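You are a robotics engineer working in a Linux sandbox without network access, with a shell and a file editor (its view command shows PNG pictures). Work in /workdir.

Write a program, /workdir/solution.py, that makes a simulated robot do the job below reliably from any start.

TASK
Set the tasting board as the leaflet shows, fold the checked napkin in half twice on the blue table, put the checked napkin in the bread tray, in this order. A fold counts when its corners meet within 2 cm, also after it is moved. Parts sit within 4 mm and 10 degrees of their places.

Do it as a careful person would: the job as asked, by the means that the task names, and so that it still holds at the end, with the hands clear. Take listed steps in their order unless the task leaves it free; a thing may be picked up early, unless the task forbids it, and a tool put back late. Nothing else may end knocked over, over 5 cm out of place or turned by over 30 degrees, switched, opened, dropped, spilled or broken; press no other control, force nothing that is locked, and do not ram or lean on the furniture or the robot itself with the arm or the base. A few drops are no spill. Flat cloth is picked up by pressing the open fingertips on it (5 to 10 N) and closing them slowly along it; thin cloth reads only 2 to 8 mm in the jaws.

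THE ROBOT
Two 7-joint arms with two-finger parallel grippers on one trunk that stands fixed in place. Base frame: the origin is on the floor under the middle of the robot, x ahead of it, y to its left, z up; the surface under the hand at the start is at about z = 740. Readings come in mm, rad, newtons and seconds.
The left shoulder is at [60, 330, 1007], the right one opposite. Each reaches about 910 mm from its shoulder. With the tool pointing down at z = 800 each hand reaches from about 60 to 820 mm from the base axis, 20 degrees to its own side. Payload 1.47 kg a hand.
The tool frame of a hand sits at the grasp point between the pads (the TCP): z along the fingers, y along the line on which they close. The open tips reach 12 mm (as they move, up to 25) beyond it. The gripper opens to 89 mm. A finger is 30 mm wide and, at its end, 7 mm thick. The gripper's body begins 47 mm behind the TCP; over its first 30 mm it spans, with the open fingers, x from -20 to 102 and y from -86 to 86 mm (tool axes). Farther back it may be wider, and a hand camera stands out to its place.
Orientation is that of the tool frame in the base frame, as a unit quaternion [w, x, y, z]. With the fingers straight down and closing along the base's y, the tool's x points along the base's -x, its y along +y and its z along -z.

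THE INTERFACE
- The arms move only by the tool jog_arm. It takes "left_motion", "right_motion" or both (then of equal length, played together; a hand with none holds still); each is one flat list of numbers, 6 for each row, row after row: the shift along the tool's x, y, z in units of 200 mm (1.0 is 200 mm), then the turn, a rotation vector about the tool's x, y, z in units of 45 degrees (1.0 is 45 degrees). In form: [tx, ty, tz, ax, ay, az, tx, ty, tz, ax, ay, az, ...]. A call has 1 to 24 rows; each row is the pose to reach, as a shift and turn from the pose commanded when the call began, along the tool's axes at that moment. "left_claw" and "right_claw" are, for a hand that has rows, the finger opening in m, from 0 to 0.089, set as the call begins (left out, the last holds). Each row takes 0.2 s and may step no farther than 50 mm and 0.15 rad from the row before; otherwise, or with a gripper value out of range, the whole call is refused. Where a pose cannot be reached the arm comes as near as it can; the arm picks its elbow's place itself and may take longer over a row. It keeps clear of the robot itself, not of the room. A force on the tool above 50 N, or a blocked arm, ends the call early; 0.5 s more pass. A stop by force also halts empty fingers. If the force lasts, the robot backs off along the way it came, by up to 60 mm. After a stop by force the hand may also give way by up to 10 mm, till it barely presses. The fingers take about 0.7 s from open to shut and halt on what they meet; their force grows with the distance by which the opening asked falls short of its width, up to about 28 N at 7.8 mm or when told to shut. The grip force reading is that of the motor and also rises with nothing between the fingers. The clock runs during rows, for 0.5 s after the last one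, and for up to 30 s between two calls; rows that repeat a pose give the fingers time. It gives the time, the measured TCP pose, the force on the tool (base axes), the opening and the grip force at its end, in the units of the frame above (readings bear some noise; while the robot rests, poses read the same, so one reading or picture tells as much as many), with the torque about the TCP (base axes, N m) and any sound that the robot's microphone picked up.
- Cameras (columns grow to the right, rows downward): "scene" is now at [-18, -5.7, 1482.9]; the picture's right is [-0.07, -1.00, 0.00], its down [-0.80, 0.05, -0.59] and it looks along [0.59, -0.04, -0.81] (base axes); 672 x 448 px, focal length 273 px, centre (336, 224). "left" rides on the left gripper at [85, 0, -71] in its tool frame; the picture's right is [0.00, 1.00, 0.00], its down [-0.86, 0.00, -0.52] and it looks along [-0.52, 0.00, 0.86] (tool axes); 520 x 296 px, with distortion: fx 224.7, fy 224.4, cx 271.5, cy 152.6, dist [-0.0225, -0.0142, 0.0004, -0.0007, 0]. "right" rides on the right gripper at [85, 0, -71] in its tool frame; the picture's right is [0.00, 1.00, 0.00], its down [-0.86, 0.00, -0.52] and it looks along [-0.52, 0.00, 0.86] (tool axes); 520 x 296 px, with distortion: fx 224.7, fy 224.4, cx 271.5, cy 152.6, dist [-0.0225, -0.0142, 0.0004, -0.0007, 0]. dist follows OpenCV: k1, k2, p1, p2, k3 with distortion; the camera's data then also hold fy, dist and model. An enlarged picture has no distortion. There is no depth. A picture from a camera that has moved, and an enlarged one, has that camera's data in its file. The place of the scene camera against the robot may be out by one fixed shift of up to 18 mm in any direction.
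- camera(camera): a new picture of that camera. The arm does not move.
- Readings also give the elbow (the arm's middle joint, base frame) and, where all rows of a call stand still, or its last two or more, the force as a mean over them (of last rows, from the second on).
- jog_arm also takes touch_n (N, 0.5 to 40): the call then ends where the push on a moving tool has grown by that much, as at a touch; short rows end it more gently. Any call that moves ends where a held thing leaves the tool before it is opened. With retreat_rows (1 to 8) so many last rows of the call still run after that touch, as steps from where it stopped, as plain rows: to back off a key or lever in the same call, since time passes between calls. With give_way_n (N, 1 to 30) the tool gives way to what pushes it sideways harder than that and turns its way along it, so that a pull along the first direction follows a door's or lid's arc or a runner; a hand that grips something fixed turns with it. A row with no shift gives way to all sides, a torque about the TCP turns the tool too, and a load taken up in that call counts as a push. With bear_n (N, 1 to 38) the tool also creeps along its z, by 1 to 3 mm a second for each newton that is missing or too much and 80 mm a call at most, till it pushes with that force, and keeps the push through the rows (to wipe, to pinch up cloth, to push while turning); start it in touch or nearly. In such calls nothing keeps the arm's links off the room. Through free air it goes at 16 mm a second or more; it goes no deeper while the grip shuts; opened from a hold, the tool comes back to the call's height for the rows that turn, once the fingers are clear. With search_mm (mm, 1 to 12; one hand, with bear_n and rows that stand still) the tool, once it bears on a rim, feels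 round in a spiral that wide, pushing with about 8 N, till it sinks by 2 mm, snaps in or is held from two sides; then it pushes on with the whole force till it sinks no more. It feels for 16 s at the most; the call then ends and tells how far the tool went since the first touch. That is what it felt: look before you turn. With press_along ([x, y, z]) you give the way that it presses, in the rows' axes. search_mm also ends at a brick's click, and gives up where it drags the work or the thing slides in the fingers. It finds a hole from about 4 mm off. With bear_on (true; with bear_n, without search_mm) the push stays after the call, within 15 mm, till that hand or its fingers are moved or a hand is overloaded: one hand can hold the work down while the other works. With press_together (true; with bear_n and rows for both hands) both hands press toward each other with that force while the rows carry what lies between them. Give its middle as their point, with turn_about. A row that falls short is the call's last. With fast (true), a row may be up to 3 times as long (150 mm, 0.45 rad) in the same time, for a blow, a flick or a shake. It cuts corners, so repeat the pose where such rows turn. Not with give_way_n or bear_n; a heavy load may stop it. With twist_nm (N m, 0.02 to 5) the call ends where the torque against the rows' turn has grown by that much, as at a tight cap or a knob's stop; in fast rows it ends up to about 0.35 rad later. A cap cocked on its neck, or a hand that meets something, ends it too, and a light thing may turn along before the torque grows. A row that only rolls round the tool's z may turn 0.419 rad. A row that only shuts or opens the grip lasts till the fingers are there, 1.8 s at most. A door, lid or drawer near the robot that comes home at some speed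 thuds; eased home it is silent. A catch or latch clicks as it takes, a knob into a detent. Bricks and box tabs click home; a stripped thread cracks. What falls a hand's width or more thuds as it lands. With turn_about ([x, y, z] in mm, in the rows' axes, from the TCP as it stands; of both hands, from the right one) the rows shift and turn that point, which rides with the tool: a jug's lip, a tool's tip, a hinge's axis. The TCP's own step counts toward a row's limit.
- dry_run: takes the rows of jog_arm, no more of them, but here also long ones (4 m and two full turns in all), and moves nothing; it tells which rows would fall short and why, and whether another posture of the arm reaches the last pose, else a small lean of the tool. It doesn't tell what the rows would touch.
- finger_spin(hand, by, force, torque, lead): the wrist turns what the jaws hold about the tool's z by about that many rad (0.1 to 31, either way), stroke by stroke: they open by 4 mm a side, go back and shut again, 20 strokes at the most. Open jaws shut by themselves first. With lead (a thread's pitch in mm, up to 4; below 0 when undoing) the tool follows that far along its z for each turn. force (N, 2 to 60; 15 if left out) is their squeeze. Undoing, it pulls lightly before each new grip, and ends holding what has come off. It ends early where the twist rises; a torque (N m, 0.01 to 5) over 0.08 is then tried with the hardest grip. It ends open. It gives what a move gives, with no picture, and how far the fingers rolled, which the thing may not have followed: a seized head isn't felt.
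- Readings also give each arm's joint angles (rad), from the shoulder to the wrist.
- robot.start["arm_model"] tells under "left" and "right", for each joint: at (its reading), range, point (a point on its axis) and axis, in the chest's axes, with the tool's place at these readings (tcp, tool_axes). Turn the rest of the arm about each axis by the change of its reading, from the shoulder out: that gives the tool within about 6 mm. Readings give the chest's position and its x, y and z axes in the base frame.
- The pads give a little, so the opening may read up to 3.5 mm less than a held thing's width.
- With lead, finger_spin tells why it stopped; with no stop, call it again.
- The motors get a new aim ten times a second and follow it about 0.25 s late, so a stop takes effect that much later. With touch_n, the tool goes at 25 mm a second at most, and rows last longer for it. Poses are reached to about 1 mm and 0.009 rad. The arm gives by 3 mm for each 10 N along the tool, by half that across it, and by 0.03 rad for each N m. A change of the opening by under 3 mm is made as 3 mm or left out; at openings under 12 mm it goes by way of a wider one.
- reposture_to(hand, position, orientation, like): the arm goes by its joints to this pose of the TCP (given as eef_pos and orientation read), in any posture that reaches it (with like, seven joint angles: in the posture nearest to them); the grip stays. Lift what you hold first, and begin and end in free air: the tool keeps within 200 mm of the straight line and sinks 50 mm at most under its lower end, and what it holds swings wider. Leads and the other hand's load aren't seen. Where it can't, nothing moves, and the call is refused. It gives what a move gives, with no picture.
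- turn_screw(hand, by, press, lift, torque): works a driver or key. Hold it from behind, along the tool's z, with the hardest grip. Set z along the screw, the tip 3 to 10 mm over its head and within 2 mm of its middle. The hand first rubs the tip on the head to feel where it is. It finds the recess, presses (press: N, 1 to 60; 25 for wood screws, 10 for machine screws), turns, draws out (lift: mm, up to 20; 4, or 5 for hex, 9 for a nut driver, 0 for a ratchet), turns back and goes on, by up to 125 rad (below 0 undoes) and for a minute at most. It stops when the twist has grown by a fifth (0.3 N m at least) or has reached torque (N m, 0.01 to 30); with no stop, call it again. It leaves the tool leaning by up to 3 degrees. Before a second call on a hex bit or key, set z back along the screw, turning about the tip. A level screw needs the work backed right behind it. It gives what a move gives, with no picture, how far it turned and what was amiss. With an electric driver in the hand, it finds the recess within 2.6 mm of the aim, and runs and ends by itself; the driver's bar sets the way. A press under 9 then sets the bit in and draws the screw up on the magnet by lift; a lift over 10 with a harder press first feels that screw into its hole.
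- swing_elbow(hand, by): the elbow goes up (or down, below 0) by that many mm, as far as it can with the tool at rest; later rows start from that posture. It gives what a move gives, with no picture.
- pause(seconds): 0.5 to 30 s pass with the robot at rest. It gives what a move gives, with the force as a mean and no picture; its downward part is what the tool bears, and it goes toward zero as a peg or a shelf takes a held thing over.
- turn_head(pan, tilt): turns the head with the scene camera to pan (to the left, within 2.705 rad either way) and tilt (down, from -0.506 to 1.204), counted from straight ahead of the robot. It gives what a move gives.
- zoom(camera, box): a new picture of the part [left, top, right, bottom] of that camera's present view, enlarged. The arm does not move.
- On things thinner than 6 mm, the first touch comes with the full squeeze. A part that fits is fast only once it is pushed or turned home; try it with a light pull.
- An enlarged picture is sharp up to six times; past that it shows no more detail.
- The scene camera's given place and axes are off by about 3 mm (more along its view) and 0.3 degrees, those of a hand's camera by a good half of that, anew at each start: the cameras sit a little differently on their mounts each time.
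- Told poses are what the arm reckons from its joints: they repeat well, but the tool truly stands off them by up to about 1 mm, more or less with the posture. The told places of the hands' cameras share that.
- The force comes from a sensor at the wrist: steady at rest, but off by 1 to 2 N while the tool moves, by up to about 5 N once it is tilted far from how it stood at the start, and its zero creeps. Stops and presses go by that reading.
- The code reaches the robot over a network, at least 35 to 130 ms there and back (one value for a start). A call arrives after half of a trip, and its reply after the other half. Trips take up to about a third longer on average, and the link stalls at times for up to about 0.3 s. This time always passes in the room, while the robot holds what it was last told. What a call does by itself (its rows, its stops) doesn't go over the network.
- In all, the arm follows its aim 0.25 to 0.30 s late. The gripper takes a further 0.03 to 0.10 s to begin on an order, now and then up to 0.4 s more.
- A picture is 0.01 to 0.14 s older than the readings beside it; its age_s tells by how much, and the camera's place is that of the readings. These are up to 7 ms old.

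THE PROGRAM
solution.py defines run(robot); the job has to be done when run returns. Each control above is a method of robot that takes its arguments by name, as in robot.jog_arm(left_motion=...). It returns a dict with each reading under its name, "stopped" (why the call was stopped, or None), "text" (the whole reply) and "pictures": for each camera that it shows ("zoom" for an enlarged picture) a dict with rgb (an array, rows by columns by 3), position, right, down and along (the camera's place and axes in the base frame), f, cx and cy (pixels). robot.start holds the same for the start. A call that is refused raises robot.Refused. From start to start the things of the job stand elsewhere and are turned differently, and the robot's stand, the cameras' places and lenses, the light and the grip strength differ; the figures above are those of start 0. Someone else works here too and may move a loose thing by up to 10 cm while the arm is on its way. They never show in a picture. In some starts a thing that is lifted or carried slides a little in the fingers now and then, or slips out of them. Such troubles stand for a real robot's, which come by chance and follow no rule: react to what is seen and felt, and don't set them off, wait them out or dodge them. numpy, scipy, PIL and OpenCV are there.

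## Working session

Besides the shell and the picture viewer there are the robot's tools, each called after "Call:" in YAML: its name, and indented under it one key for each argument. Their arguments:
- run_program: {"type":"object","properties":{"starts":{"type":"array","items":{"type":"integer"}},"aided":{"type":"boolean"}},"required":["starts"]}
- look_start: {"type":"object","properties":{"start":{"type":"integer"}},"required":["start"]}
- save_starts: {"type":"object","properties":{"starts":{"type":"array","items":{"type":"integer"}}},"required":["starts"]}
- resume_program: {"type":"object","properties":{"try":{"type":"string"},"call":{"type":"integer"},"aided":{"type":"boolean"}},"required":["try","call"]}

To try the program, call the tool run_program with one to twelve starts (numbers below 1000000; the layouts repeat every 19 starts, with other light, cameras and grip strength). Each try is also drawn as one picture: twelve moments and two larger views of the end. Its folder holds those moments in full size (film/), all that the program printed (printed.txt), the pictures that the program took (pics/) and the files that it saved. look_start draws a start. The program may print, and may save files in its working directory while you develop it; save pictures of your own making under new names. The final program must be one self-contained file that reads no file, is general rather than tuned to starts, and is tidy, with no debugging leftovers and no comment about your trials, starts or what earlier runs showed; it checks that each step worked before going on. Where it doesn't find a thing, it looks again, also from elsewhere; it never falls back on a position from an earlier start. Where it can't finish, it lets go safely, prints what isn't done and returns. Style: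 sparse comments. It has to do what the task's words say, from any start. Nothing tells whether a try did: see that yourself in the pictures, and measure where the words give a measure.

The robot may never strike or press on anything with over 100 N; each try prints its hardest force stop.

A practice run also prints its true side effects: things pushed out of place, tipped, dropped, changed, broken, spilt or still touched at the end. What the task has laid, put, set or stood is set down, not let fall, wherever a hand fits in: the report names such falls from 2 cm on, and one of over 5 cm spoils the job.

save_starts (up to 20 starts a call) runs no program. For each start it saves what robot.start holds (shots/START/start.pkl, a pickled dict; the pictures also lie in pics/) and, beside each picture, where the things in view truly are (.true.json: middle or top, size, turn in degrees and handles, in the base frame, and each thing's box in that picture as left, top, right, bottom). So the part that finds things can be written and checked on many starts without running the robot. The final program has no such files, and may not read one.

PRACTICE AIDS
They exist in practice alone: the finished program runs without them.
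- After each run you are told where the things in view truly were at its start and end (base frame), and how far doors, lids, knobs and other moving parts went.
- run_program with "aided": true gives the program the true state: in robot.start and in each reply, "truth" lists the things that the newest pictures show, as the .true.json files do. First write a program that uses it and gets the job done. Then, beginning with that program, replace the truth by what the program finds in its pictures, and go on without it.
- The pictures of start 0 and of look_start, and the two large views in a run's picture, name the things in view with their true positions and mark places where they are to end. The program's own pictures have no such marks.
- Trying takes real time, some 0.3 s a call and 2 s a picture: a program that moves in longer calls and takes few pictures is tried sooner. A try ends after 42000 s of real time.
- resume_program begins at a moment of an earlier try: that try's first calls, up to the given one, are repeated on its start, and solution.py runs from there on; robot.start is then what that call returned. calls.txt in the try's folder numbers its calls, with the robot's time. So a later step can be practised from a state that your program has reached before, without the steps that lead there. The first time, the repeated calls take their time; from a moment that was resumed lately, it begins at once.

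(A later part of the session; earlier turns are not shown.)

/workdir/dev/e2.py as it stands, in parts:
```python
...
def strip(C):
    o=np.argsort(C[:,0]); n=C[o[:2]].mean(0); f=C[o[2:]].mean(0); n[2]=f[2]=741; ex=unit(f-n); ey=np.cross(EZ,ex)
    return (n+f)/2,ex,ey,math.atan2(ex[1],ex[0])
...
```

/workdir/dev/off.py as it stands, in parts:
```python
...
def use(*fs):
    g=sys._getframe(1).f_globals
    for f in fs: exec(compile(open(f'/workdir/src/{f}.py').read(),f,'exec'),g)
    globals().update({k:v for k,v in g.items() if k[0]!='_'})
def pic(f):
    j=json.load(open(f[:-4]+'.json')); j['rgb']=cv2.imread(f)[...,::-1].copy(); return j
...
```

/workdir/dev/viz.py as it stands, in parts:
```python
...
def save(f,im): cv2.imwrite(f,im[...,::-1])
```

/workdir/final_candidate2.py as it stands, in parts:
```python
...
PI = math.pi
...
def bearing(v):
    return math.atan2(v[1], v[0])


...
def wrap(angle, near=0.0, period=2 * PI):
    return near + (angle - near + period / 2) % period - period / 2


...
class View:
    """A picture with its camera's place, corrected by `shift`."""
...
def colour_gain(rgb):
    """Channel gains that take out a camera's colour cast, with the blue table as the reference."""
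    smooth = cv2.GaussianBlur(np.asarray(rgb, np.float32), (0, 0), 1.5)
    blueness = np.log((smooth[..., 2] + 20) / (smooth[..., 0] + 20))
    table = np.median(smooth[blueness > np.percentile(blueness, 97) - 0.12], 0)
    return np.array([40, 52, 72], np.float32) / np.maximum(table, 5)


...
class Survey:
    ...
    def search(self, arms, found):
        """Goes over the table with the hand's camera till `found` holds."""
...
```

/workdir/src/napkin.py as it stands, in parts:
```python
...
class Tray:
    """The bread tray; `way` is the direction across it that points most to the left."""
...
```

View /workdir/pics/m.png

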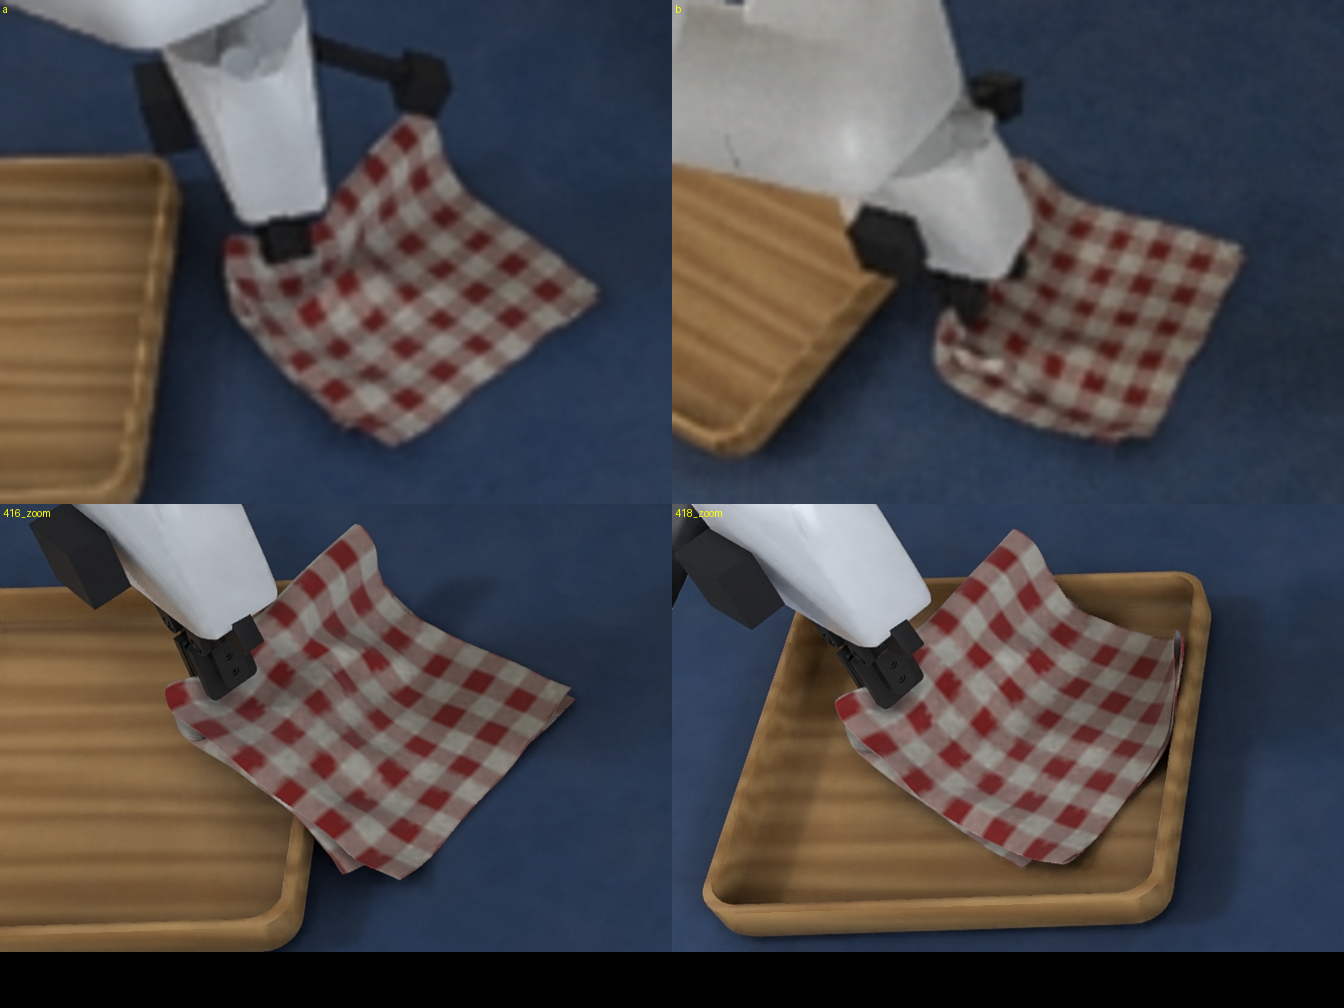

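```bash
cd /workdir && sed -n 330,440p src/core.py; cat dev/t_packets.py
```

```text
                raise Failed(f"the {h} arm does not get out of the way")
            self.yaw[h] = aside[3]

    def look(self, camera, around=None, radius=0.0, tiles=1):
        """A picture; if `around` is given, enlarged to what lies within `radius` of those points."""
        guess = View(self.lens[camera], self.shift[camera])
        if camera in HANDS:
            place, turn = self.mount[camera]
            guess.eye = self.tcp(camera) + self.tool(camera) @ (place + self.shift[camera])
            guess.axes = turn @ self.tool(camera).T
        if around is None:
            picture = self.robot.camera(camera=camera)["pictures"][camera]
        else:
            square = np.reshape(around, (-1, 1, 3)) + radius * np.array([X + Y, X - Y, Y - X, -X - Y])
            size = np.array(guess.rgb.shape[1::-1])
            uv = np.clip(guess.project(square).reshape(-1, 2), 0, size)
            share = np.clip((np.ptp(uv, axis=0) / size).max(), 1 / 6, 1) / tiles
            grain = math.gcd(*size) if tiles > 1 else size[0]
            tile = np.round(size * math.ceil(share * grain) / grain)
            first = np.clip((uv.min(0) + uv.max(0) - tile * tiles) // 2, 0, size - tile * tiles)
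            boxes = [[np.r_[first + tile * [i, j], first + tile * [i + 1, j + 1]].astype(int).tolist()
                      for i in range(tiles)] for j in range(tiles)]
            parts = [[self.robot.zoom(camera=camera, box=b)["pictures"]["zoom"] for b in row] for row in boxes]
            picture = dict(parts[0][0], rgb=np.vstack([np.hstack([p["rgb"] for p in row]) for row in parts]))
        shift = self.tool(camera) @ self.shift[camera] if camera in HANDS else self.shift[camera]
        view = View(picture, shift, camera)
        view.rgb *= self.gain[camera]
        return view

    def find(self, finder, hand, ys, view=None):
        """What `finder` makes of the scene camera's picture or, failing that, of the hand's from high up at `ys`."""
        try:
            return finder(view or self.look("scene"))
        except Failed:
            for y in ys:
                self.move({hand: pose([500, y + 150, 1130], 1.5 * PI)}, {hand: OPEN}, rest=2)
                try:
                    with contextlib.suppress(Failed):
                        return finder(self.look(hand))
                finally:
                    self.park([hand])
            raise

    def calibrate_hand(self, hand):
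        """Ties a hand's camera to its fingertips, by this and all earlier pictures of the wide open jaws."""
        self.open_jaws[hand].append(self.look(hand).rgb)
        view = View(self.lens[hand])
        view.eye, view.axes = self.mount[hand]
        shift, share = fingertip_shift(view, self.open_jaws[hand])
        if share > 0.4:
            self.shift[hand] = shift

    def calibrate_scene(self, view, seen, true):
        """Corrects the scene camera's place by all the points that a hand's camera has measured too."""
        if view.camera != "scene":
            return
        self.sightings += [(np.eye(3) - np.outer(*[unit(s - view.eye)] * 2), t) for s, t in zip(seen, true)]
        A = np.vstack([across for across, _ in self.sightings] + [0.03 * np.eye(3)])
        b = np.concatenate([across @ (p - view.eye) for across, p in self.sightings] + [np.zeros(3)])
        self.shift["scene"] = view.eye + robust_solve(A, b, 1.5)[0] - self.lens["scene"]["position"]
import sys,os; sys.path.insert(0,'/workdir/dev')
from off import *
use('core','cloth')
ims=[]
for run in sys.argv[2:]:
    run=os.path.basename(run); cp=call_pics(run); z=[f for n,(f,w) in cp.items() if 'zoom' in f]
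    if 'put_in_tray' not in open(f'/workdir/runs/{run}/log.txt').read(): continue
    v=view(z[int(sys.argv[1])],'scene'); c=Cloth(v,[520,200,748],500,2.0); m,a,s=c.frame(PI/4 if sys.argv[1]=='-2' else -PI/2)
    im=np.ascontiguousarray(np.clip(v.sample(grid(m,heading(a-PI/2),span(-115,115,.8),heading(a),span(-115,115,.8)))*1.35,0,255).astype(np.uint8))
    cv2.putText(im,run.split('start')[1]+f' {s.round().astype(int)}',(3,14),0,.5,(255,255,0)); ims.append(im)
show(ims,6)
```

Call:
resume_program:
  try: "169_start198"
  call: 362
  aided: true

```text
start 198: the program ran to its end; ended at 506 s after 8 calls; force stops 0; side effects: bread napkin is still touched; picture: runs/174_start198/film.png
truly, at the start (base frame, mm): beer tasting board middle [628.0, -309.0, 751.0], turned -86.0 degrees; tasting glass middle [380.0, -339.0, 784.0], turned -169.0 degrees; wheat beer card middle [320.0, -358.0, 770.0], turned -90.0 degrees; tasting glass middle [457.0, -457.0, 784.0], turned -77.0 degrees; pale beer card middle [320.0, -226.0, 770.0], turned -90.0 degrees; tasting glass middle [507.0, -342.0, 784.0], turned -175.0 degrees; amber beer card middle [320.0, -424.0, 770.0], turned -90.0 degrees; tasting glass middle [262.0, -256.0, 784.0], turned 85.0 degrees; hoppy beer card middle [320.0, -292.0, 770.0], turned -90.0 degrees; checked napkin middle [497.0, 40.0, 740.0], its own corners [[319.0, 234.0, 741.0], [306.0, -128.0, 741.0], [666.0, -148.0, 741.0], [679.0, 215.0, 741.0]], 100% lying open; blue table top [595.0, 20.0, 740.0], turned -90.0 degrees; bread tray top [574.0, 402.0, 745.0], turned -87.0 degrees
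truly, at the end (base frame, mm): beer tasting board middle [628.0, -309.0, 751.0], turned -86.0 degrees; tasting glass middle [642.0, -271.0, 793.0], turned -169.0 degrees; wheat beer card middle [578.0, -205.0, 774.0], turned -86.0 degrees; tasting glass middle [653.0, -414.0, 793.0], turned -77.0 degrees; pale beer card middle [583.0, -276.0, 774.0], turned -86.0 degrees; tasting glass middle [647.0, -343.0, 793.0], turned -175.0 degrees; amber beer card middle [589.0, -348.0, 774.0], turned -86.0 degrees; tasting glass middle [637.0, -199.0, 793.0], turned 35.0 degrees; hoppy beer card middle [594.0, -420.0, 774.0], turned -86.0 degrees; checked napkin middle [617.0, 136.0, 749.0], its own corners [[611.0, 17.0, 741.0], [609.0, 14.0, 742.0], [614.0, 13.0, 745.0], [617.0, 30.0, 740.0]], 23% lying open; blue table top [595.0, 20.0, 740.0], turned -90.0 degrees; bread tray top [574.0, 402.0, 745.0], turned -87.0 degrees; bread tray middle [574.0, 402.0, 755.0], turned -87.0 degrees
[-0.4, -0.2, -0.1] [627.8, 200.3, 795.2] 2.4
{'name': 'bread tray', 'top': [574.0, 402.0, 745.0], 'size': [243.0, 243.0], 'yaw': -87.0}
[[611.0, 17.0, 741.0], [609.0, 14.0, 742.0], [614.0, 13.0, 745.0], [617.0, 30.0, 740.0]]
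```

```bash
cd /workdir; ls runs/174_start198/pics runs/172_start198/film; python3 - <<'EOF'
from PIL import Image
import numpy as np, glob, cv2
f=sorted(glob.glob('runs/174_start198/pics/*scene.png'))[0]
A=np.array(Image.open('runs/169_start198/pics/405_scene.png').convert('RGB')).astype(float);B=np.array(Image.open(f).convert('RGB')).astype(float)
d=np.abs(cv2.GaussianBlur(A-B,(0,0),.7)); print(f,d.mean(),d[110:215,210:350].max())
ims=[cv2.resize(np.clip(x,0,255).astype(np.uint8)[120:215,240:350],None,fx=4,fy=4,interpolation=cv2.INTER_CUBIC) for x in (A,B,d*5)]
Image.fromarray(np.hstack(ims)).save('pics/m.png')
EOF
cat dev/off.py
```

```text
runs/172_start198/film:
00_504s.png
01_504s.png
02_527s.png
03_527s.png
04_527s.png
05_529s.png
06_529s.png
07_529s.png
08_529s.png
09_529s.png
10_529s.png
11_529s.png

runs/174_start198/pics:
408_scene.json
408_scene.png
409_left.json
409_left.png
410_right.json
410_right.png
412_scene.json
412_scene.png
413_scene.json
413_scene.png
414_zoom.json
414_zoom.png
415_left.json
415_left.png
runs/174_start198/pics/408_scene.png 9.03665926767865 86.57271408639454
import sys,json,glob,math,numpy as np,cv2
sys.path.insert(0,'/workdir/dev')
def use(*fs):
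    g=sys._getframe(1).f_globals
    for f in fs: exec(compile(open(f'/workdir/src/{f}.py').read(),f,'exec'),g)
    globals().update({k:v for k,v in g.items() if k[0]!='_'})
def pic(f):
    j=json.load(open(f[:-4]+'.json')); j['rgb']=cv2.imread(f)[...,::-1].copy(); return j
def zooms(run): return sorted(glob.glob(f'/workdir/runs/{run}/pics/*zoom.png'))
def view(f,cam,shift=0.0):
    v=View(pic(f),shift); v.rgb*=colour_gain(pic(f.rsplit('/',1)[0]+f'/000_{cam}.png')['rgb']); return v
def show(ims,cols=None,name='m'):
    ims=[np.clip(i,0,255).astype(np.uint8) for i in ims]; ims=[np.dstack([i]*3) if i.ndim==2 else i for i in ims]
    cols=cols or len(ims); h=max(i.shape[0] for i in ims); w=max(i.shape[1] for i in ims); M=np.zeros((h*-(-len(ims)//cols),w*cols,3),np.uint8)
    for k,i in enumerate(ims): M[h*(k//cols):h*(k//cols)+i.shape[0],w*(k%cols):w*(k%cols)+i.shape[1]]=i
    cv2.imwrite(f'/workdir/pics/{name}.png',M[...,::-1])
MOUNT=np.array([[0,1,0],[-0.857,0,-0.516],[-0.516,0,0.857]])
def tool_of(v): 
    u,_,w=np.linalg.svd(v.axes.T@MOUNT); return u@w
def hand_view(f,shift):
    v=view(f,'right'); R=tool_of(v); tcp=v.eye-R@[85,0,-71]; v.eye=v.eye+R@shift; return v,tcp,R
def mosaics(run):
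    Z=[f for f in zooms(run) if pic(f)['position'][2]>1400]; out=[]; i=0
    while i+3<len(Z):
        P=[pic(f) for f in Z[i:i+4]]
        if len({p['f'] for p in P})==1 and abs(P[0]['cx']-P[1]['cx']-672)<3:
            v=View(dict(P[0],rgb=np.vstack([np.hstack([P[0]['rgb'],P[1]['rgb']]),np.hstack([P[2]['rgb'],P[3]['rgb']])]))); v.rgb*=colour_gain(pic(f'/workdir/runs/{run}/pics/000_scene.png')['rgb']); v.name=Z[i][-12:-9]; out.append(v); i+=4
        else: i+=1
    return out
class Fake:
    def __init__(s,v): s.v=v
    def park(s,*a,**k): pass
    def look(s,*a,**k): return s.v
    def find(s,f,h,y,v=None): return f(v or s.v)
def call_pics(run):
    """call number -> picture file"""
    out={}; Z=iter(sorted(f for f in glob.glob(f'/workdir/runs/{run}/pics/*.png') if '/000_' not in f))
    for l in open(f'/workdir/runs/{run}/log.txt'):
        w=l.split()
        if w[1] in('zoom','camera'): out[int(w[0])]=(next(Z),w[2])
    return out
def draw_board(v,b,col=(0,255,0),im=None,sc=1):
    im=np.ascontiguousarray(np.clip(cv2.resize(v.rgb,None,fx=sc,fy=sc),0,255).astype(np.uint8)) if im is None else im
    P=[w+23.5*heading(a) for w in b.wells for a in span(0,6.2,.3)]+[s+u*b.along for s in b.slots for u in(-23,0,23)]
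    P+=[b.centre+u*b.along+s*54*b.front for u in span(-148,148,18.5) for s in(-1,1)]+[b.centre+s*148*b.along+u*b.front for u in span(-54,54,12) for s in(-1,1)]
    for p in v.project(np.array(P)): cv2.circle(im,tuple(int(x) for x in np.clip(p*sc,-99,9999)),1,col,-1)
    return im
def cal(run,hand='right',n=9):
    C=call_pics(run); f0=f'/workdir/runs/{run}/pics/000_{hand}.png'; v=view(f0,hand); T=tool_of(v); v.eye=np.array([85.,0,-71]); v.axes=v.axes@T
    fs=[f0]+[f for f,w in C.values() if ('calibrate' in w or 'middle_line' in w) and f.endswith(hand+'.png')][:2 if hand=='right' else 1]
    return fingertip_shift(v,[view(f,hand).rgb for f in fs[:n]])
```

View /workdir/pics/m.png

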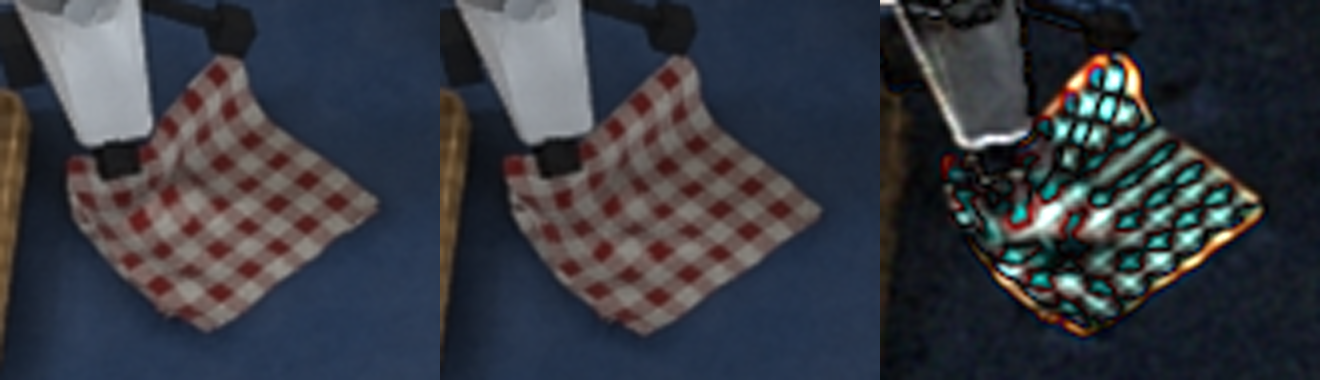

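```bash
cd /workdir && cat > dev/t_trayshift.py <<'EOF'
import sys,os; sys.path.insert(0,'/workdir/dev')
from off import *
use('core','cloth','sight','board','napkin')
from multiprocessing import Pool
def one(run):
    run=os.path.basename(run); P=sorted(glob.glob(f'/workdir/runs/{run}/pics/*_scene.png'))
    if len(P)<3: return run,None
    def v(f):
        x=View(pic(f)); x.rgb*=colour_gain(pic(f)['rgb']); return x
    L_=sorted(glob.glob(f'/workdir/runs/{run}/pics/*_left.png'))
    try:
        before=[p for p in P if p<L_[-1]][-1]
        a=Tray(v(before)); b=Tray(v(P[-1])); return run,(np.round(b.centre-a.centre)[:2].astype(int).tolist(),round(math.degrees(wrap(bearing(b.way)-bearing(a.way),0,PI/2))))
    except Exception as e: return run,None
runs=[r for r in sorted(glob.glob('/workdir/runs/*')) if os.path.exists(r+'/pics/000_scene.png') and int(os.path.basename(r)[:3])>=int(sys.argv[1])]
res=Pool(4).map(one,runs); import collections; G=collections.defaultdict(list)
for r,x in res:
    if x: G[r[:3]].append((r[9:],x))
for k,l in G.items(): print(k,len(l),[(s,x) for s,x in l if max(map(abs,x[0]))>1 or abs(x[1])>0])
EOF
python3 dev/t_trayshift.py 97
```

```text
097 8 [('1', ([138, -726], -34)), ('13', ([-11, 2], 0)), ('14', ([1, 4], 4))]
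102 8 [('12', ([1, 23], 0)), ('13', ([3, 35], 13)), ('16', ([14, 790], 33)), ('17', ([-90, 753], -29)), ('3', ([-7, 45], 0)), ('5', ([-85, 739], 42)), ('9', ([-114, 792], -34))]
103 7 []
106 7 [('103', ([-7, 0], 0))]
112 6 []
114 7 [('112', ([-5, 0], 0)), ('114', ([-6, 1], 0))]
121 8 [('129', ([0, -3], 2)), ('130', ([0, -2], 0)), ('131', ([4, 0], 0)), ('133', ([4, -1], 0)), ('134', ([21, -1], 0))]
122 4 [('127', ([-1, -2], 2))]
125 10 []
143 12 [('152', ([0, -1], 1)), ('153', ([23, 0], 0))]
147 12 [('159', ([5, 13], 1)), ('162', ([2, -6], 0)), ('168', ([0, 0], 2))]
157 12 [('173', ([-4, 2], 0)), ('178', ([1, 3], 1)), ('180', ([6, 10], 1))]
163 11 [('188', ([4, 20], 1)), ('189', ([-15, 0], 0)), ('191', ([21, -1], 0))]
169 12 [('197', ([0, 0], 2)), ('198', ([-15, 59], 0)), ('200', ([20, 56], 4)), ('203', ([0, 0], 1))]
```

```bash
cd /workdir && ls runs/163_start188/film runs/169_start200/film; tail -16 runs/163_start188/calls.txt | head -11; for r in 147_start159 157_start180; do tail -14 runs/$r/log.txt | head -9 | cut -c1-120; done; echo; grep -h "carry" runs/1[0-6]*/log.txt | grep "jog_ar carry" | python3 -c "
import sys,re,numpy as np
F=np.array([eval(re.search(r'F(\[.*?\])',l).group(1)) for l in sys.stdin]); h=np.hypot(F[:,0],F[:,1]); print(len(F),np.percentile(h,[50,90,99]),np.sort(h)[-8:])"; grep -H "jog_ar  |" runs/1[2-6]*/log.txt | python3 -c "
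import sys,re,numpy as np
n=0
for l in sys.stdin:
    F=eval(re.search(r'F(\[.*?\])',l).group(1)); n+=1
    if '| l' in l and np.hypot(F[0],F[1])>1.2: print(l.strip()[:130])
print(n)" | tail -20
```

```text
runs/163_start188/film:
00_0s.png
01_42s.png
02_83s.png
03_111s.png
04_164s.png
05_234s.png
06_326s.png
07_452s.png
08_561s.png
09_610s.png
10_647s.png
11_669s.png

runs/169_start200/film:
00_0s.png
01_36s.png
02_64s.png
03_107s.png
04_134s.png
05_196s.png
06_248s.png
07_343s.png
08_404s.png
09_490s.png
10_530s.png
11_552s.png
444 632.8 s jog_arm
445 633.6 s jog_arm
446 639.0 s jog_arm
447 644.4 s jog_arm
448 646.6 s jog_arm
449 646.7 s camera
450 652.1 s jog_arm
451 657.5 s jog_arm
452 660.3 s jog_arm
453 661.7 s jog_arm
454 662.9 s jog_arm
359 jog_ar carry<put_in_tray | l [469.5, 40.8, 788.2] F[-0.1, -0.4, 0.9] w10.0
360 jog_ar carry<put_in_tray | l [498.3, 183.6, 789.4] F[-0.3, -0.3, 0.8] w2.4
361 jog_ar carry<put_in_tray | l [497.8, 233.1, 793.4] F[-0.3, -0.3, 0.4] w2.4
362 camera look<carry<put_in_tray
363 jog_ar carry<put_in_tray | l [502.4, 348.3, 813.9] F[0.3, -0.3, 0.8] w2.4
364 jog_ar carry<put_in_tray | l [511.1, 467.6, 813.5] F[-0.5, -0.2, 0.5] w2.4
365 jog_ar carry<put_in_tray | l [474.7, 528.5, 784.6] F[0.1, -1.1, 3.9] w2.4
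366 jog_ar grip<let_go<carry<put_in_tray | l [474.3, 528.7, 783.5] F[-0.2, -0.4, 0.8] w23.6
367 jog_ar let_go<carry<put_in_tray | l [473.4, 527.6, 883.4] F[-0.2, -0.3, 0.9] w23.6
372 jog_ar carry<put_in_tray | l [456.8, 101.7, 787.6] F[0.7, -0.2, 0.1] w10.5
373 jog_ar carry<put_in_tray | l [544.7, 218.7, 787.2] F[0.9, -0.1, 0.3] w9.6
374 jog_ar carry<put_in_tray | l [537.4, 254.0, 795.2] F[0.7, -0.1, 0.1] w9.6
375 camera look<carry<put_in_tray
376 jog_ar carry<put_in_tray | l [512.0, 368.0, 810.7] F[0.5, -0.1, 0.3] w9.6
377 jog_ar carry<put_in_tray | l [487.1, 484.5, 811.5] F[0.6, -0.2, 0.2] w9.6
378 jog_ar carry<put_in_tray | l [433.8, 521.0, 782.9] F[0.8, 0.1, 0.3] w9.9
379 jog_ar grip<let_go<carry<put_in_tray | l [433.8, 521.1, 782.9] F[0.8, 0.1, 0.3] w23.9
380 jog_ar let_go<carry<put_in_tray | l [433.5, 520.2, 882.3] F[0.8, 0.1, 0.3] w23.9

2251 [0.31622777 0.70710678 1.07703296] [1.42126704 1.43178211 1.43178211 1.48660687 1.48660687 1.55563492
 1.56204994 1.56524758]
runs/128_start147/log.txt:20 jog_ar  | l [498.0, 587.9, 782.6] F[0.9, -1.7, 7.8] w2.7
runs/137_start144/log.txt:23 jog_ar  | l [458.2, 378.8, 784.7] F[0.7, -1.0, 4.8] w3.2
228
```

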